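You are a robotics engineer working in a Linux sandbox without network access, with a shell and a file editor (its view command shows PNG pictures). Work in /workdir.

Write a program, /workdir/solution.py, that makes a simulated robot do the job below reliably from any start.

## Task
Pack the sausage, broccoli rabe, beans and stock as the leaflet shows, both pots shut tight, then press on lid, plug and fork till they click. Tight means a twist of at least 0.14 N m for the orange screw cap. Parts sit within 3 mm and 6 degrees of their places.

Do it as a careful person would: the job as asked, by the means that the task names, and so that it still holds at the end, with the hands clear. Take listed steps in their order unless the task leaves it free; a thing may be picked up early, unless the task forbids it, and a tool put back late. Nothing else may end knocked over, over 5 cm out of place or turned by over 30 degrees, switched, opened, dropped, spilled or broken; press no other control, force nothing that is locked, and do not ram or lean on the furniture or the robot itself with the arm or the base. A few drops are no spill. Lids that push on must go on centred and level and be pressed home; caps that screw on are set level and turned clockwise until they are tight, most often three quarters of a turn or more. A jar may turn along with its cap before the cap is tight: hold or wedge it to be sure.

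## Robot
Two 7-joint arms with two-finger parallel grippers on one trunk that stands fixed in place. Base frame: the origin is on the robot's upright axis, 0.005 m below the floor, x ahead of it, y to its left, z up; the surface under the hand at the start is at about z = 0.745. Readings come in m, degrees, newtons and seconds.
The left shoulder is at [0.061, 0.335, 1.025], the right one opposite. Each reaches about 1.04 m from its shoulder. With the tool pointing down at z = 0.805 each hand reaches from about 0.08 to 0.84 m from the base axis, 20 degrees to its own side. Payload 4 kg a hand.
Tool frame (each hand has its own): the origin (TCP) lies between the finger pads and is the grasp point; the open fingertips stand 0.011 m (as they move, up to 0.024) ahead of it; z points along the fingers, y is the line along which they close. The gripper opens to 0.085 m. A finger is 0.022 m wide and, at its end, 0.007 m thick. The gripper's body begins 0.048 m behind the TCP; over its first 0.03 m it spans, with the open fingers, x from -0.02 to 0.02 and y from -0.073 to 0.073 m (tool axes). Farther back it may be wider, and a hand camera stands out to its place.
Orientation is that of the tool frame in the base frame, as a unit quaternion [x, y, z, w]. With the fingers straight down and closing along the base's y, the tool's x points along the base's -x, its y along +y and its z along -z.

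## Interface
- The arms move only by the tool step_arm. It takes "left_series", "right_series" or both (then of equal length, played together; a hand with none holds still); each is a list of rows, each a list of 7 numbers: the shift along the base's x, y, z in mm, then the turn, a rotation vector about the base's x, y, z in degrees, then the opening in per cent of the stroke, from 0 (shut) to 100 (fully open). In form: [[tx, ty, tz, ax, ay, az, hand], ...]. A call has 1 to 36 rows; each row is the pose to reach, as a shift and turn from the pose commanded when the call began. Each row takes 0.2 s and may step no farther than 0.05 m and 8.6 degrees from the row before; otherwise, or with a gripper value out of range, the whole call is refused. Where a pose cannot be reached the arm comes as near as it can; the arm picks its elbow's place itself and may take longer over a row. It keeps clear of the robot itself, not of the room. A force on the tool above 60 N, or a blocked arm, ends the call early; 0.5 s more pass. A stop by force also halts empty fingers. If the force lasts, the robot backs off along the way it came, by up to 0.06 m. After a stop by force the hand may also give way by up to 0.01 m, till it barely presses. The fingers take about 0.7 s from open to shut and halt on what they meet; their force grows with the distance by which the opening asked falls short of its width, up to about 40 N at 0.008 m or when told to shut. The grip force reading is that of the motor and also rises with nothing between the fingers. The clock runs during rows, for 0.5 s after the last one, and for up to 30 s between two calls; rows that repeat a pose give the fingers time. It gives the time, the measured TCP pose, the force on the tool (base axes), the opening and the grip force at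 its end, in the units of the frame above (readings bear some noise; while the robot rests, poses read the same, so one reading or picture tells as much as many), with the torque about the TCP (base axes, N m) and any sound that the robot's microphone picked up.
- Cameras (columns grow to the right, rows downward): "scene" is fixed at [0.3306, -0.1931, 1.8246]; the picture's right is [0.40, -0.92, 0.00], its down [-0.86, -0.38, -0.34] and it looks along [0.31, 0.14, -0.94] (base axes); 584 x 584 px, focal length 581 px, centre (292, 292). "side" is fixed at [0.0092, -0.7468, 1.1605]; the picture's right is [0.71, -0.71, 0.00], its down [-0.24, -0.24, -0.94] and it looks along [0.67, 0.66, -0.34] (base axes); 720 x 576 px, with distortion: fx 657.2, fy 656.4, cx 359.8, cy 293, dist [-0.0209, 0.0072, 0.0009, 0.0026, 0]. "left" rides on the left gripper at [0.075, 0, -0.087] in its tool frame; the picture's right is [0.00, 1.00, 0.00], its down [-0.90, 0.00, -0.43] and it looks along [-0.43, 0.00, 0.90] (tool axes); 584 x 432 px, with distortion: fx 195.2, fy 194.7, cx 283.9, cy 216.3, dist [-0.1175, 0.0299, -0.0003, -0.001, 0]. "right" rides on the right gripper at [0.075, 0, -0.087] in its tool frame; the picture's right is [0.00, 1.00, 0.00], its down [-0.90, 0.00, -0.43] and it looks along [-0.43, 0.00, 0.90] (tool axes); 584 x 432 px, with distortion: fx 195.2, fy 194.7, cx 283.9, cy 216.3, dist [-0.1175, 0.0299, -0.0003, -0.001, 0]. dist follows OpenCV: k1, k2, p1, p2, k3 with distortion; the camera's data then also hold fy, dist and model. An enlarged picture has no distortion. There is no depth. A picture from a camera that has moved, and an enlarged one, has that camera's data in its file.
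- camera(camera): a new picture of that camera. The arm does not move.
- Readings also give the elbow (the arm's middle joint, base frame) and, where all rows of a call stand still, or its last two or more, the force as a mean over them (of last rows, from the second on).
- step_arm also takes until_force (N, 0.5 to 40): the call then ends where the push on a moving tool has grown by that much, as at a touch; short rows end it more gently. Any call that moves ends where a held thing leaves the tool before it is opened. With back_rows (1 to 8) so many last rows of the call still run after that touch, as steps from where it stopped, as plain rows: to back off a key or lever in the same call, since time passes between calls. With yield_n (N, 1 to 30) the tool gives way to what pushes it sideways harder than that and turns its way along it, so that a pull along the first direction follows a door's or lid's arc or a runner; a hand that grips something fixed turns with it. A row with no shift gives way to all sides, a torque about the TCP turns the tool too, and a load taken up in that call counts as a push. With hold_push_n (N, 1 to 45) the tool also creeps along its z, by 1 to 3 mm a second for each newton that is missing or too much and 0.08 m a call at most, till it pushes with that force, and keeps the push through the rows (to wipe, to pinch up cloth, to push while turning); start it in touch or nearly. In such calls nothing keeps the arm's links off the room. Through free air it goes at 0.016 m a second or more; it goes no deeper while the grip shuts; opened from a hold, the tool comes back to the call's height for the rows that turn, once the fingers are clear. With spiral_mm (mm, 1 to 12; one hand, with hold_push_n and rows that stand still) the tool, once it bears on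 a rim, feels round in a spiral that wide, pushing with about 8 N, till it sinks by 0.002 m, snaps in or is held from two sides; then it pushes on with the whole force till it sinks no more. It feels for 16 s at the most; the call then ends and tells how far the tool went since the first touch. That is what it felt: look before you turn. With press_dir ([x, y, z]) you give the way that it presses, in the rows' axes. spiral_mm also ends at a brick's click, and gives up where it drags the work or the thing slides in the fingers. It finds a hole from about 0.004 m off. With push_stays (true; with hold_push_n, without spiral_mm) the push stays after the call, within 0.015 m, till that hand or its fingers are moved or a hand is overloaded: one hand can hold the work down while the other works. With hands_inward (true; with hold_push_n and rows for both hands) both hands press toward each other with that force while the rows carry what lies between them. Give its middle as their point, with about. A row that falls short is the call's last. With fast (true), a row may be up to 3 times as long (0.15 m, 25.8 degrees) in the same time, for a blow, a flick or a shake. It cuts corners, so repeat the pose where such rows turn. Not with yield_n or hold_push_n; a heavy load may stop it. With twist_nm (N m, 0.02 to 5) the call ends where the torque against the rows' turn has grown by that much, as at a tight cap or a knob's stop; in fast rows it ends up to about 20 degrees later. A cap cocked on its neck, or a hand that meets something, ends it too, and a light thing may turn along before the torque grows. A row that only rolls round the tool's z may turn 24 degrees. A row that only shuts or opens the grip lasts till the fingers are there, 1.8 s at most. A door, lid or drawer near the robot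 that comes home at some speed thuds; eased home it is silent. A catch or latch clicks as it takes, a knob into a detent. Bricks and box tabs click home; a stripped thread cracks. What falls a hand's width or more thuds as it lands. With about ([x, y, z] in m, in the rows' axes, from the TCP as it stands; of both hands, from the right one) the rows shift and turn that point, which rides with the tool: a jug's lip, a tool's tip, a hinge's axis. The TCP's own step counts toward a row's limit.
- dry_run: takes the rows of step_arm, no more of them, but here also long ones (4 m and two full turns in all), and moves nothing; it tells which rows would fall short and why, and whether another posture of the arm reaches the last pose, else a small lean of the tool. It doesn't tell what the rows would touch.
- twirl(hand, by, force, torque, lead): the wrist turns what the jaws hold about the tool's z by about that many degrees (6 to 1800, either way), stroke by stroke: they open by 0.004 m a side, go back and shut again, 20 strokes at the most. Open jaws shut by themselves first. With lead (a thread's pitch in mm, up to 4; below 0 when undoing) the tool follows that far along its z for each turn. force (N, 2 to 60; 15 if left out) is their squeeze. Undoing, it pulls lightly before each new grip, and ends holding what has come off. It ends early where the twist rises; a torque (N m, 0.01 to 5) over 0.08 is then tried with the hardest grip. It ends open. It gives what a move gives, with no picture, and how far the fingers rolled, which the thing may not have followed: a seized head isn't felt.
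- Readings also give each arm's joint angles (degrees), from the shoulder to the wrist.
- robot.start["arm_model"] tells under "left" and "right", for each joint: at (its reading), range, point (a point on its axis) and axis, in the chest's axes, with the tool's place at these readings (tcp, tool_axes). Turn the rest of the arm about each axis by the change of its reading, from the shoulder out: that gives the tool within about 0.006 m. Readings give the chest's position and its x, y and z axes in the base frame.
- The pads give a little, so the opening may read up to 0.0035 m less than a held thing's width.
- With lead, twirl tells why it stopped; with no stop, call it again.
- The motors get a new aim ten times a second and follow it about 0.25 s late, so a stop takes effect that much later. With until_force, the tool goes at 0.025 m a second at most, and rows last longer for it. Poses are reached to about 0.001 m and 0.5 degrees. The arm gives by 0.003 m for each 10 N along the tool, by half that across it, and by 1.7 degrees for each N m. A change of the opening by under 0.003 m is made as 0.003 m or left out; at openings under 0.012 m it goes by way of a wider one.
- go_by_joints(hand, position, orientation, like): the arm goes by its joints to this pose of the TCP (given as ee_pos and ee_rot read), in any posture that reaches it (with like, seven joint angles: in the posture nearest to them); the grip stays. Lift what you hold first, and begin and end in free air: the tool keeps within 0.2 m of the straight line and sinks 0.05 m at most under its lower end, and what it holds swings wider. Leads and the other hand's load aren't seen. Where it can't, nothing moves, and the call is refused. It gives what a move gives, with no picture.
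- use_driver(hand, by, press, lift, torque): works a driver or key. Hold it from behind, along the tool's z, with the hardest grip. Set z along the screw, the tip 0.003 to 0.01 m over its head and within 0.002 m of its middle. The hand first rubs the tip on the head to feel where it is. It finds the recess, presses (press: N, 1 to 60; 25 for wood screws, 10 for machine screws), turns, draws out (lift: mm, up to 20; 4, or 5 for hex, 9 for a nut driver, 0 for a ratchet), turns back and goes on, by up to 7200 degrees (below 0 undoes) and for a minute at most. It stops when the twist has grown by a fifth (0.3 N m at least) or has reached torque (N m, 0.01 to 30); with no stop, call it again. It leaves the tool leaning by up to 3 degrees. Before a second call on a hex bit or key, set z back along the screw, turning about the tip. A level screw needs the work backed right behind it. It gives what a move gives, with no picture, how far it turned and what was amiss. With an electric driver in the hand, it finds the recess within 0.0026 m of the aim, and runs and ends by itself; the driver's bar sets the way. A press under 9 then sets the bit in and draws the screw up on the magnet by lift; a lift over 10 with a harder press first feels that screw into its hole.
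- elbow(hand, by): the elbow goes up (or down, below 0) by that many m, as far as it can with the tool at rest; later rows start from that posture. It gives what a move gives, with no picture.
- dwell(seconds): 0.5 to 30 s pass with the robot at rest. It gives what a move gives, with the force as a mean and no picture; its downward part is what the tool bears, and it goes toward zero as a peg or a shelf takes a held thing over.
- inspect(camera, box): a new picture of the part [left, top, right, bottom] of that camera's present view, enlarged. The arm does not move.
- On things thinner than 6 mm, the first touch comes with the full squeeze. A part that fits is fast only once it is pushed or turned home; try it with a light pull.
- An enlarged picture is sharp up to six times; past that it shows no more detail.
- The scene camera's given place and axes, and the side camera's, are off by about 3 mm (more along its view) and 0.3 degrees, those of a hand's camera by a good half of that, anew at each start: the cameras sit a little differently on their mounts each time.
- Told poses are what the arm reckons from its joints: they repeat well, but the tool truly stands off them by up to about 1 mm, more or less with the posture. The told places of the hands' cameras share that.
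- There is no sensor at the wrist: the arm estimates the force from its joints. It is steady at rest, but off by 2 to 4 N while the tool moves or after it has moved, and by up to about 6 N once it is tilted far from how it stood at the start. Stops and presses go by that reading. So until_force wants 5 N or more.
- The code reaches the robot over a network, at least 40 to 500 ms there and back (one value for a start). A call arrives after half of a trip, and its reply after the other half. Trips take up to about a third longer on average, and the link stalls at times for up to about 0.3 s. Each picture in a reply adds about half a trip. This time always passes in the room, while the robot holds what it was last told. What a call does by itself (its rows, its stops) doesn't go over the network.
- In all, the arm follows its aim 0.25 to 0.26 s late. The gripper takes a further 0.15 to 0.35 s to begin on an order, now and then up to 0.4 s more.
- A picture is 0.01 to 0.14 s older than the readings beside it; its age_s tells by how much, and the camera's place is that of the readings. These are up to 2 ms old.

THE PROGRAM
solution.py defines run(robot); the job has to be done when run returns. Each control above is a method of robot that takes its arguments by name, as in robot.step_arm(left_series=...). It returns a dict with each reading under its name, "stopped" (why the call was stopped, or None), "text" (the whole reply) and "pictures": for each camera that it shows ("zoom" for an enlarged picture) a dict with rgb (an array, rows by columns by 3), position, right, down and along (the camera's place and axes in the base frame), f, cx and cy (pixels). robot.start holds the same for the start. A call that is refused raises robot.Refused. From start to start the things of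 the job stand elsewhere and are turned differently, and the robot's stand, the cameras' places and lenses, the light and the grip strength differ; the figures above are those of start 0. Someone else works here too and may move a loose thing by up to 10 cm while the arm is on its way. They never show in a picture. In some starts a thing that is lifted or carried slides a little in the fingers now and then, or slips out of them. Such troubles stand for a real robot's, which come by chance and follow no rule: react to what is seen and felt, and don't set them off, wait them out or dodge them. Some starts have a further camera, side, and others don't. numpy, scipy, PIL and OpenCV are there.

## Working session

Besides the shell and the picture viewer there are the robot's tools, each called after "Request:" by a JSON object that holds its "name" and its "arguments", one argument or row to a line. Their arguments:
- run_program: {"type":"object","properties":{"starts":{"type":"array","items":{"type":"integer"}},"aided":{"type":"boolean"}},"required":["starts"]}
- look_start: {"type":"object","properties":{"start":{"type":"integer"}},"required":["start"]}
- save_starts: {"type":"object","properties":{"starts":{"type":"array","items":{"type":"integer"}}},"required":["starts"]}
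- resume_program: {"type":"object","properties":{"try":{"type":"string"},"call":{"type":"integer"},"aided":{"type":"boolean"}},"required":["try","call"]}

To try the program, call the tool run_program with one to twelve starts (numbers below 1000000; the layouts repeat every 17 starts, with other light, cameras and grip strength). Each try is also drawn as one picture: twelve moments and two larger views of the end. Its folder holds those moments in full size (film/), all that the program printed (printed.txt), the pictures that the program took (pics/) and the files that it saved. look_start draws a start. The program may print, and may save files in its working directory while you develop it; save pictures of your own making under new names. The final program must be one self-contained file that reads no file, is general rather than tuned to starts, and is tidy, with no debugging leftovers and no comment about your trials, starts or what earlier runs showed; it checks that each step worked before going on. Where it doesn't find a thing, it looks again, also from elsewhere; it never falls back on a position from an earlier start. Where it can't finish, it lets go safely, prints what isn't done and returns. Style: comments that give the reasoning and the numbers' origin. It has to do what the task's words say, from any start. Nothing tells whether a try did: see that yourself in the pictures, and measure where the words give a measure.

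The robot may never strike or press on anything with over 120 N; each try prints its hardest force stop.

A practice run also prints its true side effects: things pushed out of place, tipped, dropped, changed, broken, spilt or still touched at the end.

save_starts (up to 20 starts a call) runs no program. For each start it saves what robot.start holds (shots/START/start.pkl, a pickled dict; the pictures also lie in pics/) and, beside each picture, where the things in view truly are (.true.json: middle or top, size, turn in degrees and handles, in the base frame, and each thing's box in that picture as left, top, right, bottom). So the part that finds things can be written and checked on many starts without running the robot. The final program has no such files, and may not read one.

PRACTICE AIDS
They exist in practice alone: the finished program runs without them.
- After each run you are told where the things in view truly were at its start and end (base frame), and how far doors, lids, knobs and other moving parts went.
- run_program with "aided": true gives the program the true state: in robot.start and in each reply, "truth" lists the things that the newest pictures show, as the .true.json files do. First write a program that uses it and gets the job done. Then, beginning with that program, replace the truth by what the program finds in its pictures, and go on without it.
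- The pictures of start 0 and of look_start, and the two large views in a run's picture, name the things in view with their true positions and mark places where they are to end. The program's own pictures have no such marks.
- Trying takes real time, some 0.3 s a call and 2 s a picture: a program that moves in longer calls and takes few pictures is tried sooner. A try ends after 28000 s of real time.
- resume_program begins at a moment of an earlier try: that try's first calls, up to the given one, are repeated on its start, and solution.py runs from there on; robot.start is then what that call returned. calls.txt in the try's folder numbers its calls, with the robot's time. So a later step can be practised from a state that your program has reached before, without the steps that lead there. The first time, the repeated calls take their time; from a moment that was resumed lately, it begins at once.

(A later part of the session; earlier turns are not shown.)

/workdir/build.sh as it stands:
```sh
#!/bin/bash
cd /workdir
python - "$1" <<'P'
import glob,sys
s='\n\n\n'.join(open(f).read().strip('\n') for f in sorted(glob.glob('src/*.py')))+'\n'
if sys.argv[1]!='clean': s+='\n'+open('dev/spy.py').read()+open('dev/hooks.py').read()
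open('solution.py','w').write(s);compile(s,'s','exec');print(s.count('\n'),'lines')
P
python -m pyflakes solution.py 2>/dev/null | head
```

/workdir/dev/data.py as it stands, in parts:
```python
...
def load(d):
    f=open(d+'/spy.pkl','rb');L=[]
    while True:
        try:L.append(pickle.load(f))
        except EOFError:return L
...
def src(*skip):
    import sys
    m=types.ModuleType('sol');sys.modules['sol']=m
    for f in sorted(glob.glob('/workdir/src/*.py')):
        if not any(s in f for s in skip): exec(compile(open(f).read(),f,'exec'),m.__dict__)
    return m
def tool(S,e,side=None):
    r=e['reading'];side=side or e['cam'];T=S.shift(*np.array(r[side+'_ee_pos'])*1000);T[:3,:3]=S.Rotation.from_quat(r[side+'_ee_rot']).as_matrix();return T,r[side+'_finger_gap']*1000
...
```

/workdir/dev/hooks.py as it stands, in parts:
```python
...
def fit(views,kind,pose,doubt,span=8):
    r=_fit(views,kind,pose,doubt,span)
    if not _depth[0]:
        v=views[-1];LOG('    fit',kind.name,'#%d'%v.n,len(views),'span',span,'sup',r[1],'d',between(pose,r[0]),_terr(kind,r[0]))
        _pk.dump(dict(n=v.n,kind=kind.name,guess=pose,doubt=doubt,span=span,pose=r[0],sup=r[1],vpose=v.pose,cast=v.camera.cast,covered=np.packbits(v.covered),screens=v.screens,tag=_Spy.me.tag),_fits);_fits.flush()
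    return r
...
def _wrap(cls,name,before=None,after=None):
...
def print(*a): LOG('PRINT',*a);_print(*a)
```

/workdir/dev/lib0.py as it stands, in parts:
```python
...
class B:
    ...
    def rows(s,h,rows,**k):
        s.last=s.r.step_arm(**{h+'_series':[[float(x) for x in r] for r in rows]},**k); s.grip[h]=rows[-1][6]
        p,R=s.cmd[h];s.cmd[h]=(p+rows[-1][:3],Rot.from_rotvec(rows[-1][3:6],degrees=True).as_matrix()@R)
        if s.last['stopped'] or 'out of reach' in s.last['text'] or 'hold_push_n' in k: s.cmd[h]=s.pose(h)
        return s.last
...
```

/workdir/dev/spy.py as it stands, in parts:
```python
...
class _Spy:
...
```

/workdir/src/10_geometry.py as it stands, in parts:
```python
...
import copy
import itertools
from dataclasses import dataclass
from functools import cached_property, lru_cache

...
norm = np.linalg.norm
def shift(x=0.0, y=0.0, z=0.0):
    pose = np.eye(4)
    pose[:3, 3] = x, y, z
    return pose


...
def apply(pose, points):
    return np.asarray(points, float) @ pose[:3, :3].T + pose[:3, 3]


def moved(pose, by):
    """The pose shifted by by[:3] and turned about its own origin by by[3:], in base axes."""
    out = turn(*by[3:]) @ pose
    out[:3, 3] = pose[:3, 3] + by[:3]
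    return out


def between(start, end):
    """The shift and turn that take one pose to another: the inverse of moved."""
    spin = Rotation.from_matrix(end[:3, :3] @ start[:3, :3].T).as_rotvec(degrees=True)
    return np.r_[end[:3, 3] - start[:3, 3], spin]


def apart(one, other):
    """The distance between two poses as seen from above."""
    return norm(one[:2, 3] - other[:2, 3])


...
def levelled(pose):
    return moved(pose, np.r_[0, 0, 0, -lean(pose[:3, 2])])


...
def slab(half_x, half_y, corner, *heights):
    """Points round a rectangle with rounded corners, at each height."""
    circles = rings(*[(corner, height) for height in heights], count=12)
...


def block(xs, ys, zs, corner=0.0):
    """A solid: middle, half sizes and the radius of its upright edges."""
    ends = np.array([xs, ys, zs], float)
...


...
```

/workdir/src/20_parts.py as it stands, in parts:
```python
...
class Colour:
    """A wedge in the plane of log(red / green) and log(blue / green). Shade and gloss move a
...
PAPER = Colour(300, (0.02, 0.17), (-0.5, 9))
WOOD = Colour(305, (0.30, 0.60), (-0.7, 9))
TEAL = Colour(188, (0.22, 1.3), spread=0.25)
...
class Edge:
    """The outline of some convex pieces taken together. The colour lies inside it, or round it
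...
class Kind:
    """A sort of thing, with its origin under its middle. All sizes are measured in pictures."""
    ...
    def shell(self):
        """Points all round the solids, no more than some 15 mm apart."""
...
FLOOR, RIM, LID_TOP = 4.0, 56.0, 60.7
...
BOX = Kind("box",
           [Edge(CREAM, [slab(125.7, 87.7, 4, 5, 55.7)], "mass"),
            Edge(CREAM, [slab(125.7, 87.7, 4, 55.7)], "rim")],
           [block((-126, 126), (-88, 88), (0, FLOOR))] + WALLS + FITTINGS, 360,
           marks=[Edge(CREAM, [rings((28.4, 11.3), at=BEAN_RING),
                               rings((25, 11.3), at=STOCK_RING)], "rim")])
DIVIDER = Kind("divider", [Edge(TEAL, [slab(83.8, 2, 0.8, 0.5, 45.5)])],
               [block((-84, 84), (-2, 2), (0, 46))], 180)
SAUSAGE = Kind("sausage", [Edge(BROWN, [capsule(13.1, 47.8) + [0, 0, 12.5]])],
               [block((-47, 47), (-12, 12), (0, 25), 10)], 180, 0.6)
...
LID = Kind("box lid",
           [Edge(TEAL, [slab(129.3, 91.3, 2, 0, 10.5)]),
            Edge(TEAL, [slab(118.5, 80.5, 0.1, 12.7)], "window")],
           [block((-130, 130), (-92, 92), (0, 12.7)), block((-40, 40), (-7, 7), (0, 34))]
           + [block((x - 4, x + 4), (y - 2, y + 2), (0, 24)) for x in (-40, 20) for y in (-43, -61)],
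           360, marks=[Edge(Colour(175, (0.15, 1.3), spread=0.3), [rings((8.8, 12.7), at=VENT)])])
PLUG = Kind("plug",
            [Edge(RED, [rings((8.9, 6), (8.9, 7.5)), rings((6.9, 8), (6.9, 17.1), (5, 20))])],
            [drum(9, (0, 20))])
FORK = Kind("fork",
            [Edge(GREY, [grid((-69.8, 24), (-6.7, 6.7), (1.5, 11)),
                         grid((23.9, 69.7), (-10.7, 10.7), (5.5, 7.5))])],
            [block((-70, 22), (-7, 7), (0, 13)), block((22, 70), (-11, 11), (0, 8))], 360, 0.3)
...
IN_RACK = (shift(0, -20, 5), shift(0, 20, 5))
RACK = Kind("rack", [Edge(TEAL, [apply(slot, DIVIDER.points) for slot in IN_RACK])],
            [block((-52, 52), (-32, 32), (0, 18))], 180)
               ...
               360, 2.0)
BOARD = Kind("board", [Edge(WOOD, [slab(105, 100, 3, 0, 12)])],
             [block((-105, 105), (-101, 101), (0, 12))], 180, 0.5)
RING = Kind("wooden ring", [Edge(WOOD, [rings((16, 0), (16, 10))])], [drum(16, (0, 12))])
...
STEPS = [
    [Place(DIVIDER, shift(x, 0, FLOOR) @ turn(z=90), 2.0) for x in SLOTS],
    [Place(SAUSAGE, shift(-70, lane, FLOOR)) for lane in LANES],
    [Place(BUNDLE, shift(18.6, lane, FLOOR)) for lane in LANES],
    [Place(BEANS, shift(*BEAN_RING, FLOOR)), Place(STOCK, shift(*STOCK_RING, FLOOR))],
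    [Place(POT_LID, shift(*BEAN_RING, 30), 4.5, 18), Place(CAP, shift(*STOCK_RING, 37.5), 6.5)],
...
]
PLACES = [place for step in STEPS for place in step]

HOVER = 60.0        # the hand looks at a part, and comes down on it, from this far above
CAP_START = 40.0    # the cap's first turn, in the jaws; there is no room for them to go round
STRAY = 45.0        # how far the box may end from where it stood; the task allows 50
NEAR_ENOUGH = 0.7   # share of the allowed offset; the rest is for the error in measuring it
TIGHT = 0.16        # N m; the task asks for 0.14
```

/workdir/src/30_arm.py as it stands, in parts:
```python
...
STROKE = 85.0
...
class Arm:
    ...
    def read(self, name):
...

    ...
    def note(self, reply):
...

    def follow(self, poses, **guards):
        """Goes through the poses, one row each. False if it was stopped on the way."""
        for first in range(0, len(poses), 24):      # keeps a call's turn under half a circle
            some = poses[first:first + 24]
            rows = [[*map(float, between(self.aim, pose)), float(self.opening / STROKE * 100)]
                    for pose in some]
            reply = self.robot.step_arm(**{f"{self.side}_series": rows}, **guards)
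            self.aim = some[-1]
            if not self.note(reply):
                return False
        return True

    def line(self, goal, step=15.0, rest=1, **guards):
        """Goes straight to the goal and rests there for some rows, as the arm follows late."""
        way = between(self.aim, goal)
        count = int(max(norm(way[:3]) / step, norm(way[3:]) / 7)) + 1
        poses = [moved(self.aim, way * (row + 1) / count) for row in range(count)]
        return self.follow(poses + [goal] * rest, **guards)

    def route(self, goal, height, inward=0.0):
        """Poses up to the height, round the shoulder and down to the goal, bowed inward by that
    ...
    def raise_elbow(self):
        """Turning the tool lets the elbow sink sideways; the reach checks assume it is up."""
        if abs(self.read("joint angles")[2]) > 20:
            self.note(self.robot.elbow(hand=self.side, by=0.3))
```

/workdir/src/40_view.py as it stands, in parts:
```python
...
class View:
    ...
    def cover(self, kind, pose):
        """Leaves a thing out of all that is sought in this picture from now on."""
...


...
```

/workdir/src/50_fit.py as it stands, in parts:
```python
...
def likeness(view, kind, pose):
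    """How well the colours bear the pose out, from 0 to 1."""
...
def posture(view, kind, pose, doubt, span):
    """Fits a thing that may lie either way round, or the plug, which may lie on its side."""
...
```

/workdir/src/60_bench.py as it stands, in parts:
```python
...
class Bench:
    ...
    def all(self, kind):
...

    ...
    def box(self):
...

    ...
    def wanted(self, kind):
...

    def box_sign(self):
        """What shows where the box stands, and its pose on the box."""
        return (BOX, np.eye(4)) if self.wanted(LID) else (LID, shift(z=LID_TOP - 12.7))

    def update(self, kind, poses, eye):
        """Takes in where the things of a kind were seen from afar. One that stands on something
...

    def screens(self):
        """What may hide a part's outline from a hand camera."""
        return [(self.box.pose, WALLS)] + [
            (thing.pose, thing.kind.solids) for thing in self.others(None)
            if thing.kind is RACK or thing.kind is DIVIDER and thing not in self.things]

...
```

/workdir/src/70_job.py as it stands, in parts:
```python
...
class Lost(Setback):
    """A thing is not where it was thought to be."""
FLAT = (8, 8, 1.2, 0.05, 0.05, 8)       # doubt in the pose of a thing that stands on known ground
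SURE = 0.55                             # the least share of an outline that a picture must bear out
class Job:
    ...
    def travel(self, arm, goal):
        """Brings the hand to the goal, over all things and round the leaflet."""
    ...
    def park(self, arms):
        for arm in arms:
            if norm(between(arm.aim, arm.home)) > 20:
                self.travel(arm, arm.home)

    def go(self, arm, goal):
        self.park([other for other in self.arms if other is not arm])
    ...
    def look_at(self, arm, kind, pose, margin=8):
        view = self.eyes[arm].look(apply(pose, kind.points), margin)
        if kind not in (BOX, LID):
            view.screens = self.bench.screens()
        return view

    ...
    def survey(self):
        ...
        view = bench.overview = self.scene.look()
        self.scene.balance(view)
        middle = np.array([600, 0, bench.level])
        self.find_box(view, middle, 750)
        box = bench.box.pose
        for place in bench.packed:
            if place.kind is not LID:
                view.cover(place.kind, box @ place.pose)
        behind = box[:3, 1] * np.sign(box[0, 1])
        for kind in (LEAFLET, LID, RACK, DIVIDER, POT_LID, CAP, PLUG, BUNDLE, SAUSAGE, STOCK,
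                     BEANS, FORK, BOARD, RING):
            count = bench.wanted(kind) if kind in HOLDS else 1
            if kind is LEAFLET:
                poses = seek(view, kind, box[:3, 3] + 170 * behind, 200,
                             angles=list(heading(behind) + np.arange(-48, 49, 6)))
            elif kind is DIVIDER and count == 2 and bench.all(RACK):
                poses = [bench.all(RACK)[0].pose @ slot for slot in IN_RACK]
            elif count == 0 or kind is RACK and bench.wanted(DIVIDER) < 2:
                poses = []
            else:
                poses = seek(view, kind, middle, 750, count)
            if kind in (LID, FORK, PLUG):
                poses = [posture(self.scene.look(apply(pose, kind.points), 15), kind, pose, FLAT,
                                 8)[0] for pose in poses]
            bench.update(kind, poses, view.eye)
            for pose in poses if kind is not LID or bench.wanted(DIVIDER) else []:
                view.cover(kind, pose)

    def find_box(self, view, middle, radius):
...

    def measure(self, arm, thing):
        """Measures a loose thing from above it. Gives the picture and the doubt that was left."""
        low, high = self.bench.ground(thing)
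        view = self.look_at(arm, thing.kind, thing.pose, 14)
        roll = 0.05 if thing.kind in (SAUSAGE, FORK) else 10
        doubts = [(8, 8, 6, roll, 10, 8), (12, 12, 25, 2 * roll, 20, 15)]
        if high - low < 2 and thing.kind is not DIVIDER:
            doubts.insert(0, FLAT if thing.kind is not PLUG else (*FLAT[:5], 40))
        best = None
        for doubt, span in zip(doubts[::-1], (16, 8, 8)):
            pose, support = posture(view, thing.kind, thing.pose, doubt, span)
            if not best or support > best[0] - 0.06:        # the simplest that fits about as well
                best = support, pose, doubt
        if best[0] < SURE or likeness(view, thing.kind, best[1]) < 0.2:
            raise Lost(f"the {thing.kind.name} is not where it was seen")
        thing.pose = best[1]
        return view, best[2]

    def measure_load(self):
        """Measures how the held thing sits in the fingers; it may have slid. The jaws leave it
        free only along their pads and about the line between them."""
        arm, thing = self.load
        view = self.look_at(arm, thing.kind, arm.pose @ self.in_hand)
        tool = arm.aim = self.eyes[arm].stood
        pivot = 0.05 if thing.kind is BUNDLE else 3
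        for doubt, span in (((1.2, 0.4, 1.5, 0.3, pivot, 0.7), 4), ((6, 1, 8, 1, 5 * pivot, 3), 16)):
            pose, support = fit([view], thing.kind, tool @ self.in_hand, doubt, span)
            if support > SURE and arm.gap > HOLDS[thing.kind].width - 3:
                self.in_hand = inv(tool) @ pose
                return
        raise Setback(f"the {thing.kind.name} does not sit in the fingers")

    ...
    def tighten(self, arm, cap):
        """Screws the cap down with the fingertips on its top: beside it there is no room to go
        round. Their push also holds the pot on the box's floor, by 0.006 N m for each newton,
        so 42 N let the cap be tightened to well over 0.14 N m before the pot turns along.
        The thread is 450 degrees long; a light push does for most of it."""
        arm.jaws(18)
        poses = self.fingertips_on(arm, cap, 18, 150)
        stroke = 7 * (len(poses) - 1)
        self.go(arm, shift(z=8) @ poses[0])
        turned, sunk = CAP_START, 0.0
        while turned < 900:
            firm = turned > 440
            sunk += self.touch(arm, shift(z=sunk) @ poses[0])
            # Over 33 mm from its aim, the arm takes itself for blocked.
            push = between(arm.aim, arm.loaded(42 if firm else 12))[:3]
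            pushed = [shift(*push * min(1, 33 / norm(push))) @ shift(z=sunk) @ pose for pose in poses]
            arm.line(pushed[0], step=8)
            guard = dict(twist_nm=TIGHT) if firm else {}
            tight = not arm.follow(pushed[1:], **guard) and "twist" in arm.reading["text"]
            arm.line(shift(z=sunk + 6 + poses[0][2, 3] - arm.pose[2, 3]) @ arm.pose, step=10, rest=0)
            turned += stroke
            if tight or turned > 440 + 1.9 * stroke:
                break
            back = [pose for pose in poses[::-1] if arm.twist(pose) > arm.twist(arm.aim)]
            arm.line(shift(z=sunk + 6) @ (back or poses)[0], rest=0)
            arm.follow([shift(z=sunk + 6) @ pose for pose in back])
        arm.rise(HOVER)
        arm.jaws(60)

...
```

View /tmp/s.png

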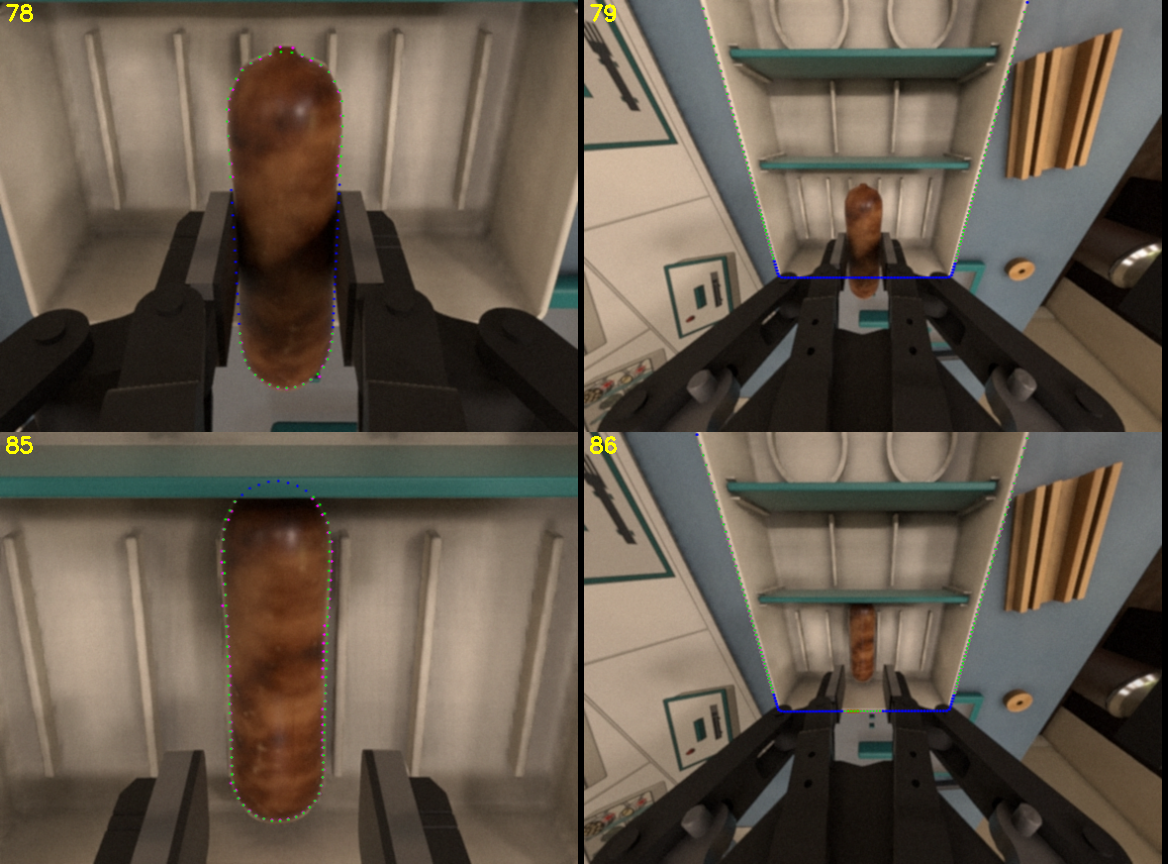

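```bash
cd /workdir && python - <<'E'
import sys;sys.path.insert(0,'dev')
from data import *
S=src()
L=load('runs/019_start7');st=pickle.load(open('shots/7/start.pkl','rb'))
aim={s:tool(S,{'reading':st},s)[0] for s in('left','right')}
for e in L:
    if e['name'] in('step_arm','elbow'):
        side=e['args'].get('hand') or ('left' if 'left_series' in e['args'] else 'right');rows=e['args'].get(side+'_series',[[0]*7]);T,g=tool(S,e,side)
        aim[side]=S.moved(aim[side],np.array(rows[-1][:6]))
        if 66<e['n']<85 or 120<e['n']<160: print(e['n'],e['name'][:4],len(rows),np.round(rows[-1][:6]).astype(int).tolist(),S.between(aim[side],T).round(1).tolist(),'RESET' if 'commanded' in e['text'] else '')
        if 'commanded' in e['text']: aim[side]=T
print(set(l[:200] for e in L for l in e['text'].split('\n') if 'commanded' in l))
E
```

```text
67 step 24 [-83, -199, -24, 18, -6, -93] [-0.2, -0.3, 0.5, 0.0, -0.3, 0.1] 
69 step 3 [0, 0, 0, 0, 0, 0] [-0.2, -0.4, 0.6, 0.0, -0.3, 0.1] 
70 step 1 [0, 0, 0, 0, 0, 0] [-0.2, -0.4, 0.6, 0.0, -0.3, 0.1] 
71 step 3 [1, 3, 10, 3, 6, 1] [-0.0, -0.2, -0.3, -0.0, -0.2, -0.1] 
72 step 12 [0, 0, -56, 0, 0, 0] [-0.0, -0.1, 0.4, 0.1, -0.2, -0.1] 
74 step 3 [0, 0, -2, -2, 0, 0] [0.2, -0.5, 0.3, 0.4, -0.2, 0.2] 
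75 step 3 [0, 0, 0, 0, 0, 0] [0.1, -0.4, 0.1, 0.2, -0.2, 0.2] 
76 step 1 [0, 0, 0, 0, 0, 0] [0.1, -0.4, 0.1, 0.4, -0.2, 0.2] 
77 step 20 [122, 313, 58, 1, 7, 5] [-0.3, 0.4, 0.2, 0.1, -0.3, 0.2] 
80 step 1 [-1, -1, 0, 1, 0, 0] [0.3, 0.5, 0.6, 0.1, 0.0, 0.2] 
81 step 16 [0, 0, -61, 0, 0, 0] [-0.4, -0.4, 0.5, -0.0, -0.0, 0.2] 
82 step 1 [0, 0, 0, 0, 0, 0] [-0.3, -0.3, 0.5, -0.0, -0.0, 0.2] 
83 step 3 [0, 0, 0, 0, 0, 0] [-0.2, -0.3, 0.6, -0.0, -0.0, 0.2] 
84 step 6 [0, 0, 60, 0, 0, 0] [0.1, -0.0, 0.6, -0.0, -0.0, 0.2] 
121 step 24 [401, 511, -159, -18, -4, 76] [0.5, -0.4, -0.1, -0.3, -0.1, -0.3] 
122 step 6 [0, 13, -8, 0, 0, 1] [-0.0, 0.3, -0.3, 0.1, 0.0, -0.0] 
124 step 3 [0, 0, 0, 0, 0, 0] [-0.0, 0.4, -0.1, 0.1, 0.0, -0.0] 
125 step 10 [-11, -4, 11, 12, 8, -1] [0.4, 0.3, 0.4, 0.0, 0.0, -0.0] 
126 step 12 [0, 0, -56, 0, 0, 0] [0.3, 0.4, -0.2, -0.1, -0.0, -0.0] 
128 step 3 [0, 0, -3, 1, -2, 0] [0.0, 0.2, 0.4, -0.1, 0.0, -0.3] 
129 step 3 [0, 0, 0, 0, 0, 0] [-0.1, 0.2, 0.3, -0.1, 0.0, -0.3] 
130 step 1 [0, 0, 0, 0, 0, 0] [-0.1, 0.2, 0.3, -0.1, 0.0, -0.3] 
131 step 24 [-20, 285, 56, 1, -1, 67] [-0.2, -0.0, 0.4, 0.2, -0.0, -0.2] 
132 elbo 1 [0, 0, 0, 0, 0, 0] [-0.3, 0.2, 0.4, 0.2, -0.0, -0.2] 
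135 step 1 [1, 1, 0, 1, 0, 0] [0.2, -0.4, 0.5, 0.1, 0.1, -0.3] 
136 step 15 [0, 0, -56, 0, 0, 0] [0.5, 0.2, -0.5, 0.1, 0.1, -0.2] 
137 step 1 [0, 0, 0, 0, 0, 0] [0.6, 0.2, -0.2, 0.1, -0.1, -0.2] 
138 step 3 [0, 0, 0, 0, 0, 0] [0.6, 0.3, -0.1, 0.1, -0.1, -0.2] 
139 step 6 [0, 0, 60, 0, 0, 0] [-0.1, -0.6, 1.0, 0.1, -0.1, -0.2] 
141 step 3 [0, 0, 0, 0, 0, 0] [-0.1, -0.6, 0.3, 0.1, 0.1, -0.2] 
142 step 18 [108, -393, -13, 21, 11, -5] [-0.0, 0.2, 0.4, -0.3, -0.0, -0.1] 
143 elbo 1 [0, 0, 0, 0, 0, 0] [-0.0, 0.1, 0.4, -0.3, -0.0, -0.1] 
145 step 3 [0, 0, 0, 0, 0, 0] [0.1, 0.1, 0.5, -0.3, -0.0, -0.1] 
146 step 10 [-7, 8, 11, -10, -12, 1] [-0.1, -0.5, 0.0, 0.3, 0.0, -0.2] 
147 step 12 [0, 0, -56, 0, 0, 0] [-0.3, -0.1, -0.1, 0.3, 0.2, -0.1] 
149 step 3 [0, 2, -2, -2, 0, 0] [0.3, 0.1, 0.3, 0.0, -0.1, -0.1] 
150 step 3 [0, 0, 0, 0, 0, 0] [0.3, -0.0, 0.4, 0.0, -0.1, -0.1] 
151 step 1 [0, 0, 0, 0, 0, 0] [0.3, -0.0, 0.4, 0.0, -0.1, -0.1] 
152 step 22 [1, 369, 56, -1, -7, 2] [-0.1, -0.1, 0.6, -0.2, -0.2, -0.1] 
155 step 1 [-1, 1, 0, -1, -7, 0] [0.6, -0.8, 0.1, -0.1, -0.0, -0.1] 
156 step 15 [0, 0, -56, 0, 0, 0] [0.1, 0.3, 0.0, -0.2, -0.1, -0.0] 
157 step 1 [0, 0, 0, 0, 0, 0] [0.1, 0.3, 0.0, -0.2, -0.1, -0.0] 
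158 step 3 [0, 0, 0, 0, 0, 0] [0.2, 0.3, 0.1, -0.2, -0.1, -0.0] 
159 step 6 [0, 0, 60, 0, 0, 0] [-0.0, 0.0, 0.1, -0.2, -0.1, -0.0] 
{"stopped in row 9 (left hand): the force on the tool changed by as much as was asked; the commanded pose now lies on the row's line, as far along as the tool got", "stopped in row 8 (left hand): the force on the tool changed by as much as was asked; the commanded pose now lies on the row's line, as far along as the tool got"}
```

```bash
cd /workdir && cat runs/*/log.txt runs/*/printed.txt runs/*/calls.txt 2>/dev/null | grep -o "stopped in row[^']*\|[a-z]* hand out of reach[^']*" | sed 's/[0-9.]\+/N/g' | cut -c1-260 | sort | uniq -c | sort -rn | head -20; python - <<'E'
import sys;sys.path.insert(0,'/workdir/dev')
from data import *
for e in load('/workdir/runs/019_start3'):
    if e['n'] in(3,31): print([l for l in e['text'].split('\n') if not l.startswith(('left_','right_','chest'))])
E
```

```text
     53 right hand out of reach, approached as far as the arm can: row N
     34 left hand out of reach, approached as far as the arm can: row N
     27 stopped in row N (right hand): the force on the tool changed by as much as was asked
     24 right hand out of reach, approached as far as the arm can: row N (row N: joint N at its end (N is at the shoulder); short by N m and N degrees)
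     10 stopped in row N (left hand): the arm was blocked (hand on something outside); the commanded pose is now the measured one []
      7 stopped in row N (left hand): the force on the tool changed by as much as was asked
      4 stopped in row N (right hand): the torque grew by the amount asked
      4 stopped in row N (left hand): the arm was blocked (hand on something outside); the commanded pose is now the measured one
      3 stopped in row N (right hand): the force on the tool changed by as much as was asked; the commanded pose now lies on the row
      3 left hand out of reach, approached as far as the arm can: row N (row N: joint N at its end (N is at the shoulder); short by N m and N degrees)
      2 stopped in row N (left hand): the force on the tool changed by as much as was asked; the commanded pose now lies on the row
      2 left hand out of reach, approached as far as the arm can: row N (row N: joint N, N at its end (N is at the shoulder); short by N m and N degrees)
      1 stopped in row N (right hand): the held thing left the tool; the commanded pose is now the measured one []
      1 stopped in row N (right hand): the held thing left the tool; the commanded pose is now the measured one [
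      1 stopped in row N (right hand): the held thing left the tool; the commanded pose is now the measured one
      1 stopped in row N (right hand): the held thing left the tool
['time_s: 11.2', 'left hand out of reach, approached as far as the arm can: row 1']
['time_s: 78.9', 'right hand out of reach, approached as far as the arm can: row 24 (row 24: joint 1 at its end (1 is at the shoulder); short by 0.019 m and 3.0 degrees)', "right joints allow a turn about the tool's z of: [160.0, -190.0]"]
```

```bash
cd /workdir && cat > dev/ed.py <<'E'
def sub(f,a,b):
    import glob
    f=glob.glob('/workdir/src/%s*'%f)[0] if f.isdigit() else f;s=open(f).read()
    assert s.count(a)==1,(f,s.count(a),a[:60]);open(f,'w').write(s.replace(a,b))
def fn(f,name,b,ind='    '):
    """replace a whole def"""
    import glob,re
    f=glob.glob('/workdir/src/%s*'%f)[0];s=open(f).read()
    m=list(re.finditer(r'^%sdef %s\(.*\n(?:(?:%s .*|)\n)*?(?=\n*(?:^ {0,%d}\S|\Z))'%(ind,name,ind,len(ind)),s,re.M));assert len(m)==1,(name,len(m))
    open(f,'w').write(s[:m[0].start()]+b.strip('\n')+'\n'*bool(b)+s[m[0].end()+(not b):])
E
python - <<'E'
import sys;sys.path.insert(0,'dev')
from ed import *
sub('20','WOOD = Colour(305, (0.30, 0.60), (-0.7, 9))','WOOD = Colour(303, (0.28, 0.85), (-0.45, 9))')
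sub('20','''[slab(105, 100, 3, 0, 12)])],
             [block((-105, 105), (-101, 101), (0, 12))], 180, 0.5)''','''[slab(102, 102, 3, 0, 12)])],
             [block((-103, 103), (-103, 103), (0, 12))], 90, 1.2)''')
sub('20','''PLACES = [place for step in STEPS for place in step]
''','''PLACES = [place for step in STEPS for place in step]

# From close by a camera often sees only the box's long sides; the dividers then fix the rest.
DIVIDED_BOX = Kind("box", BOX.edges + [Edge(TEAL, [apply(place.pose, DIVIDER.points)])
                                       for place in STEPS[0]], BOX.solids, 360)
''')
fn('30','note','')
fn('30','follow','''
    def follow(self, poses, **guards):
        """Goes through the poses, one row each. False if it was stopped on the way."""
        for first in range(0, len(poses), 24):      # keeps a call's turn under half a circle
            ways = np.array([between(self.aim, pose) for pose in poses[first:first + 24]])
            rows = np.c_[ways, np.full(len(ways), self.opening / STROKE * 100)].tolist()
            self.reading = self.robot.step_arm(**{f"{self.side}_series": rows}, **guards)
            text = self.reading["text"]
            self.clicks += bool(re.search("^heard.*(snap|click)", text, re.MULTILINE))
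            if "on the row's line" in text:         # it stopped at a touch
                line = np.linspace(np.vstack([0 * ways[0], ways[:-1]]), ways, 50).reshape(-1, 6)
                got = between(self.aim, self.pose)
                self.aim = moved(self.aim, line[norm(line - got, axis=1).argmin()])
                return False
            if self.reading["stopped"] or "out of reach" in text:
                self.aim = self.pose
                return False
            self.aim = moved(self.aim, ways[-1])
        return True
''')
sub('30','''            self.note(self.robot.elbow(hand=self.side, by=0.3))
''','''            self.reading = self.robot.elbow(hand=self.side, by=0.3)

    def unwind(self):
        """At home: back to the plain posture, shoulder forward and elbow up. A move by the joints
        swings the hand about, so it is made nowhere else."""
        self.reading = self.robot.go_by_joints(
            hand=self.side, position=(self.home[:3, 3] / 1000).tolist(),
            orientation=Rotation.from_matrix(self.home[:3, :3]).as_quat().tolist(),
            like=[-60.0 * self.outward, 11.0, 0.0, 103.0, 0.0, 66.0, 0.0])
        self.aim = self.pose if self.reading["stopped"] else self.home
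''')
sub('30','if abs(self.read("joint angles")[2]) > 20:','if abs(self.read("joint angles")[2]) > 20 and apart(self.aim, self.home) > 20:')
sub('10','import itertools\n','import itertools\nimport re\n')
sub('70','''                self.travel(arm, arm.home)
''','''                self.travel(arm, arm.home)
                arm.unwind()
''')
sub('60','''        return (BOX, np.eye(4)) if self.wanted(LID) else (LID, shift(z=LID_TOP - 12.7))
''','''        if not self.wanted(LID):
            return LID, shift(z=LID_TOP - 12.7)
        return BOX if self.wanted(DIVIDER) else DIVIDED_BOX, np.eye(4)
''')
sub('70','''        behind = box[:3, 1] * np.sign(box[0, 1])
''','''        behind, found = box[:3, 1] * np.sign(box[0, 1]), {}
''')
sub('70','''            elif kind is DIVIDER and count == 2 and bench.all(RACK):
                poses = [bench.all(RACK)[0].pose @ slot for slot in IN_RACK]''','''            elif kind is DIVIDER and found[RACK]:
                poses = [found[RACK][0] @ slot for slot in IN_RACK]''')
sub('70','''            bench.update(kind, poses, view.eye)
            for pose in poses if kind is not LID or bench.wanted(DIVIDER) else []:
                view.cover(kind, pose)
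''','''            found[kind] = poses
            for pose in poses if kind is not LID or bench.wanted(DIVIDER) else []:
                view.cover(kind, pose)
        for kind in sorted(found, key=lambda kind: kind not in (BOARD, LID)):   # grounds first
            bench.update(kind, found[kind], view.eye)
''')
sub('70','''        if kind not in (BOX, LID):
            view.screens = self.bench.screens()
''','''        view.screens = self.bench.screens(kind)
''')
sub('60','''    def screens(self):
        """What may hide a part's outline from a hand camera."""
''','''    def screens(self, kind):
        """What may hide a thing's outline from a hand camera."""
        if kind is DIVIDED_BOX:     # the food
            return [(self.box.pose, [block((-122, 122), (-85, 85), (0, 40))])]
        if kind in (BOX, LID):
            return []
''')
fn('70','measure','''
    def measure(self, arm, thing):
        """Measures a loose thing from above it. Gives the picture and the doubt that is left.
        Its size tells its height to some 3 mm; if that puts it flat on known ground, the ground
        tells it better."""
        kind = thing.kind
        view = self.look_at(arm, kind, thing.pose, 14)
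        doubt = (12, 12, 15, 0.05 if kind in (SAUSAGE, FORK) else 8, 8, 30 if kind is PLUG else 12)
        pose, support = max((posture(view, kind, thing.pose, doubt, span) for span in (8, 16)),
                            key=lambda result: result[1])
        if support < SURE or likeness(view, kind, pose) < 0.2:
            raise Lost(f"the {kind.name} is not where it was seen")
        thing.pose = pose
        foot, sight = apply(pose, kind.shell[kind.shell[:, 2] == 0])[:, 2], view.eye - pose[:3, 3]
        for ground in self.bench.ground(thing) if kind is not DIVIDER else ():
            if np.abs(foot - ground).max() < 6.5 and abs(pose[2, 3] - ground) < 4:
                flat = shift(*sight * (ground - pose[2, 3]) / sight[2]) @ levelled(pose)
                flat, borne = fit([view], kind, flat, FLAT, 4)
                if borne > support - 0.1:
                    thing.pose = flat
                    return view, FLAT
        return view, doubt
''')
sub('70','tool = arm.aim = self.eyes[arm].stood','tool = self.eyes[arm].stood')
sub('70','        arm.aim = self.eyes[arm].stood\n','')
sub('70','"twist" in arm.reading["text"]','"torque grew" in arm.reading["text"]')
E
cat >> dev/hooks.py <<'E'
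_bn=open('bench.pkl','wb')
def _dump(b,arms,places):
    _pk.dump(dict(t=_Spy.t,level=b.level,things=[(t.kind.name,t.pose) for t in b.things],packed=[PLACES.index(p) for p in b.packed],aims=[a.aim for a in arms],n=b.overview.n,vpose=b.overview.pose,cast=b.overview.camera.cast,covered=np.packbits(b.overview.covered),screens=[]),_bn);_bn.flush();return ['cpu',_time.process_time()]
_wrap(Bench,'choose',_dump)
E
cat > dev/lg.sh <<'E'
#!/bin/bash
# lg.sh RUN [from [to [fit]]]
awk -v a=${2:-0} -v b=${3:-99999} '$1>=a && $1<=b || $1!~/^[0-9]+$/' /workdir/runs/$1/log.txt | grep -v "survey ->\|elbow \[\|let_go\|line_up\|choose cpu\|recover$" | { [ -n "$4" ] && cat || grep -v "^ *[0-9]* *fit "; } | sed 's/, / /g' | cut -c1-170
E
chmod +x dev/lg.sh; ./build.sh dev
```

```text
1858 lines
```

Request:
{"name": "run_program", "arguments": {
  "starts": [2,3,7,0],
  "aided": true
}}

```text
start 2: the program ran to its end; ended at 738 s after 294 calls; force stops 0; side effects: none; picture: runs/020_start2/film.png
truly, at the start (base frame, m): supper box middle [0.558, 0.132, 0.769], turned -83.0 degrees; divider middle [0.369, 0.15, 0.769], turned 17.0 degrees; divider middle [0.407, 0.161, 0.769], turned 17.0 degrees; browned sausage middle [0.57, -0.097, 0.766], turned -71.0 degrees; broccoli rabe bundle middle [0.626, -0.215, 0.767], turned 145.0 degrees; browned sausage middle [0.651, -0.059, 0.766], turned 103.0 degrees; broccoli rabe bundle middle [0.407, -0.286, 0.755], turned 139.0 degrees; browned sausage middle [0.755, -0.106, 0.762], turned 31.0 degrees; broccoli rabe bundle middle [0.471, -0.078, 0.755], turned 6.0 degrees; white bean pot middle [0.343, -0.072, 0.759], turned 155.0 degrees; chicken stock pot middle [0.418, 0.008, 0.763], turned -87.0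 degrees; green pot lid middle [0.406, -0.159, 0.749], turned -113.0 degrees; orange screw cap middle [0.433, -0.241, 0.749], turned -65.0 degrees; box lid middle [0.498, 0.385, 0.758], turned 14.0 degrees; vent plug middle [0.321, 0.323, 0.751], turned -130.0 degrees; travel fork middle [0.284, 0.416, 0.748], turned 116.0 degrees
truly, at the end (base frame, m): supper box middle [0.558, 0.132, 0.769], turned -83.0 degrees; divider middle [0.556, 0.147, 0.768], turned 97.0 degrees; divider middle [0.565, 0.08, 0.768], turned 97.0 degrees; browned sausage middle [0.551, 0.201, 0.758], turned -83.0 degrees; broccoli rabe bundle middle [0.512, 0.115, 0.759], turned -173.0 degrees; browned sausage middle [0.497, 0.195, 0.758], turned 96.0 degrees; broccoli rabe bundle middle [0.614, 0.12, 0.759], turned 165.0 degrees; browned sausage middle [0.605, 0.208, 0.758], turned 97.0 degrees; broccoli rabe bundle middle [0.56, 0.113, 0.759], turned -3.0 degrees; white bean pot middle [0.343, -0.072, 0.759], turned 155.0 degrees; chicken stock pot middle [0.418, 0.008, 0.763], turned -87.0 degrees; green pot lid middle [0.406, -0.159, 0.749], turned -113.0 degrees; orange screw cap middle [0.433, -0.241, 0.749], turned -65.0 degrees; box lid middle [0.498, 0.385, 0.758], turned 14.0 degrees; vent plug middle [0.321, 0.323, 0.751], turned -130.0 degrees; travel fork middle [0.284, 0.416, 0.748], turned 116.0 degrees
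Setback: the broccoli rabe sits off its place
Setback: the right arm was stopped: stopped in row 4 (right hand): the held thing left the tool; the commanded pose is now the measured one
Setback: the broccoli rabe does not go into its place
Setback: no grip gets the broccoli rabe to its place
Setback: no grip gets the broccoli rabe to its place
Setback: no grip gets the broccoli rabe to its place
Setback: no grip gets the broccoli rabe to its place
Setback: no grip gets the broccoli rabe to its place
Setback: no grip gets the broccoli rabe to its place
Setback: no grip gets the broccoli rabe to its place
Setback: no grip gets the broccoli rabe to its place
Setback: no grip gets the broccoli rabe to its place
Not done: broccoli rabe, bean pot, stock pot, green lid, orange cap, box lid, plug, fork

start 3: the program ran to its end; ended at 763 s after 346 calls; force stops 0; side effects: none; picture: runs/020_start3/film.png
truly, at the start (base frame, m): supper box middle [0.607, 0.002, 0.773], turned -94.0 degrees; divider middle [0.419, 0.044, 0.773], turned -9.0 degrees; divider middle [0.459, 0.038, 0.773], turned -9.0 degrees; browned sausage middle [0.405, -0.342, 0.758], turned 127.0 degrees; broccoli rabe bundle middle [0.406, -0.199, 0.763], turned 54.0 degrees; browned sausage middle [0.545, -0.193, 0.77], turned 150.0 degrees; broccoli rabe bundle middle [0.707, -0.29, 0.759], turned -146.0 degrees; browned sausage middle [0.627, -0.255, 0.77], turned -90.0 degrees; broccoli rabe bundle middle [0.485, -0.291, 0.771], turned -90.0 degrees; white bean pot middle [0.35, -0.102, 0.763], turned 7.0 degrees; chicken stock pot middle [0.458, -0.101, 0.767], turned 158.0 degrees; green pot lid middle [0.361, -0.183, 0.753], turned -110.0 degrees; orange screw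 cap middle [0.391, -0.382, 0.753], turned -115.0 degrees; box lid middle [0.557, 0.281, 0.762], turned 89.0 degrees; vent plug middle [0.38, 0.38, 0.755], turned 131.0 degrees; travel fork middle [0.387, 0.281, 0.752], turned 80.0 degrees
truly, at the end (base frame, m): supper box middle [0.609, 0.002, 0.773], turned -94.0 degrees; divider middle [0.605, -0.05, 0.772], turned -94.0 degrees; divider middle [0.609, 0.017, 0.772], turned 86.0 degrees; browned sausage middle [0.56, 0.076, 0.762], turned -94.0 degrees; broccoli rabe bundle middle [0.607, -0.017, 0.763], turned 94.0 degrees; browned sausage middle [0.667, 0.067, 0.762], turned 86.0 degrees; broccoli rabe bundle middle [0.66, -0.021, 0.763], turned -107.0 degrees; browned sausage middle [0.614, 0.072, 0.762], turned 86.0 degrees; broccoli rabe bundle middle [0.554, -0.007, 0.763], turned 33.0 degrees; white bean pot middle [0.35, -0.102, 0.763], turned 7.0 degrees; chicken stock pot middle [0.458, -0.101, 0.767], turned 158.0 degrees; green pot lid middle [0.36, -0.182, 0.753], turned -109.0 degrees; orange screw cap middle [0.391, -0.382, 0.753], turned -115.0 degrees; box lid middle [0.557, 0.281, 0.762], turned 89.0 degrees; vent plug middle [0.38, 0.38, 0.755], turned 131.0 degrees; travel fork middle [0.387, 0.281, 0.752], turned 80.0 degrees
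Setback: the sausage is not where it was seen
Setback: the broccoli rabe sits off its place
Setback: the broccoli rabe sits off its place
Setback: the broccoli rabe sits off its place
Setback: the broccoli rabe needs another plan
Setback: the broccoli rabe needs another plan
Setback: no grip gets the broccoli rabe to its place
Setback: no grip gets the broccoli rabe to its place
Setback: no grip gets the broccoli rabe to its place
Setback: no grip gets the broccoli rabe to its place
Setback: no grip gets the broccoli rabe to its place
Setback: no grip gets the broccoli rabe to its place
Setback: no grip gets the broccoli rabe to its place
Not done: broccoli rabe, bean pot, stock pot, green lid, orange cap, box lid, plug, fork

start 7: the program ran to its end; ended at 712 s after 391 calls; force stops 0; side effects: none; picture: runs/020_start7/film.png
truly, at the start (base frame, m): supper box middle [0.664, 0.083, 0.768], turned -96.0 degrees; divider middle [0.471, 0.076, 0.768], turned 9.0 degrees; divider middle [0.511, 0.082, 0.768], turned 9.0 degrees; browned sausage middle [0.552, -0.162, 0.765], turned 79.0 degrees; broccoli rabe bundle middle [0.657, -0.23, 0.766], turned 72.0 degrees; browned sausage middle [0.64, -0.13, 0.765], turned -163.0 degrees; broccoli rabe bundle middle [0.367, -0.281, 0.754], turned 30.0 degrees; browned sausage middle [0.723, -0.223, 0.765], turned 82.0 degrees; broccoli rabe bundle middle [0.789, -0.261, 0.754], turned 177.0 degrees; white bean pot middle [0.472, -0.07, 0.758], turned 2.0 degrees; chicken stock pot middle [0.391, -0.157, 0.762], turned -109.0 degrees; green pot lid middle [0.472, -0.162, 0.748], turned -96.0 degrees; orange screw cap middle [0.393, -0.324, 0.748], turned -138.0 degrees; box lid middle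 [0.658, 0.323, 0.757], turned -6.0 degrees; vent plug middle [0.404, 0.013, 0.75], turned 159.0 degrees; travel fork middle [0.566, 0.466, 0.747], turned 1.0 degrees
truly, at the end (base frame, m): supper box middle [0.663, 0.082, 0.768], turned -97.0 degrees; divider middle [0.664, 0.097, 0.767], turned 84.0 degrees; divider middle [0.656, 0.029, 0.767], turned 83.0 degrees; browned sausage middle [0.67, 0.151, 0.757], turned 83.0 degrees; broccoli rabe bundle middle [0.607, 0.069, 0.758], turned 93.0 degrees; browned sausage middle [0.723, 0.144, 0.757], turned 83.0 degrees; broccoli rabe bundle middle [0.659, 0.064, 0.758], turned 23.0 degrees; browned sausage middle [0.617, 0.158, 0.757], turned 83.0 degrees; broccoli rabe bundle middle [0.713, 0.056, 0.758], turned -133.0 degrees; white bean pot middle [0.692, -0.012, 0.762], turned 27.0 degrees; chicken stock pot middle [0.611, -0.002, 0.766], turned 161.0 degrees; green pot lid middle [0.692, -0.012, 0.778], turned -56.0 degrees; orange screw cap middle [0.611, -0.002, 0.785], turned 120.0 degrees; box lid middle [0.663, 0.082, 0.813], turned -7.0 degrees; vent plug middle [0.404, 0.013, 0.75], turned 159.0 degrees; travel fork middle [0.566, 0.466, 0.747], turned 1.0 degrees
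Setback: the box is not where it was seen
Setback: no grip gets the box lid to its place
Setback: no grip gets the box lid to its place
Setback: no grip gets the box lid to its place
Setback: no grip gets the box lid to its place
Setback: no grip gets the box lid to its place
Setback: no grip gets the box lid to its place
Not done: box lid, plug, fork

start 0: the program ran to its end; ended at 1024 s after 530 calls; force stops 0; side effects: none; picture: runs/020_start0/film.png
truly, at the start (base frame, m): supper box middle [0.692, -0.08, 0.773], turned -100.0 degrees; divider middle [0.549, 0.041, 0.773], turned -12.0 degrees; divider middle [0.588, 0.033, 0.773], turned -12.0 degrees; browned sausage middle [0.505, -0.4, 0.758], turned 122.0 degrees; broccoli rabe bundle middle [0.789, -0.318, 0.763], turned -110.0 degrees; browned sausage middle [0.48, -0.261, 0.758], turned -158.0 degrees; broccoli rabe bundle middle [0.576, -0.307, 0.771], turned -67.0 degrees; browned sausage middle [0.76, -0.256, 0.77], turned 173.0 degrees; broccoli rabe bundle middle [0.764, -0.436, 0.764], turned 152.0 degrees; white bean pot middle [0.534, -0.101, 0.763], turned -109.0 degrees; chicken stock pot middle [0.49, -0.181, 0.767], turned -43.0 degrees; green pot lid middle [0.497, -0.307, 0.753], turned -100.0 degrees; orange screw cap middle [0.45, -0.377, 0.753], turned -98.0 degrees; box lid middle [0.778, 0.177, 0.762], turned -10.0 degrees; vent plug middle [0.489, 0.036, 0.755], turned -122.0 degrees; travel fork middle [0.555, 0.33, 0.752], turned -86.0 degrees
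truly, at the end (base frame, m): supper box middle [0.698, -0.081, 0.773], turned -100.0 degrees; divider middle [0.689, -0.133, 0.772], turned -100.0 degrees; divider middle [0.701, -0.066, 0.772], turned -100.0 degrees; browned sausage middle [0.659, -0.001, 0.762], turned -100.0 degrees; broccoli rabe bundle middle [0.789, -0.318, 0.763], turned -110.0 degrees; browned sausage middle [0.677, -0.252, 0.77], turned 173.0 degrees; broccoli rabe bundle middle [0.576, -0.307, 0.771], turned -67.0 degrees; browned sausage middle [0.674, -0.252, 0.795], turned 173.0 degrees; broccoli rabe bundle middle [0.764, -0.436, 0.764], turned 152.0 degrees; white bean pot middle [0.534, -0.101, 0.763], turned -109.0 degrees; chicken stock pot middle [0.49, -0.181, 0.767], turned -43.0 degrees; green pot lid middle [0.496, -0.306, 0.753], turned -100.0 degrees; orange screw cap middle [0.45, -0.377, 0.753], turned -98.0 degrees; box lid middle [0.778, 0.177, 0.762], turned -10.0 degrees; vent plug middle [0.489, 0.036, 0.755], turned -122.0 degrees; travel fork middle [0.555, 0.33, 0.752], turned -86.0 degrees
Setback: the sausage sits off its place
Setback: the sausage has been moved
Setback: the sausage does not go into its place
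Setback: the sausage does not go into its place
Setback: the sausage does not go into its place
Setback: the sausage does not go into its place
Setback: the sausage does not go into its place
Setback: the sausage does not go into its place
Setback: the sausage does not go into its place
Setback: the sausage does not go into its place
Setback: the sausage does not go into its place
Setback: the sausage does not go into its place
Not done: sausage, sausage, broccoli rabe, broccoli rabe, broccoli rabe, bean pot, stock pot, green lid, orange cap, box lid, plug, fork
```

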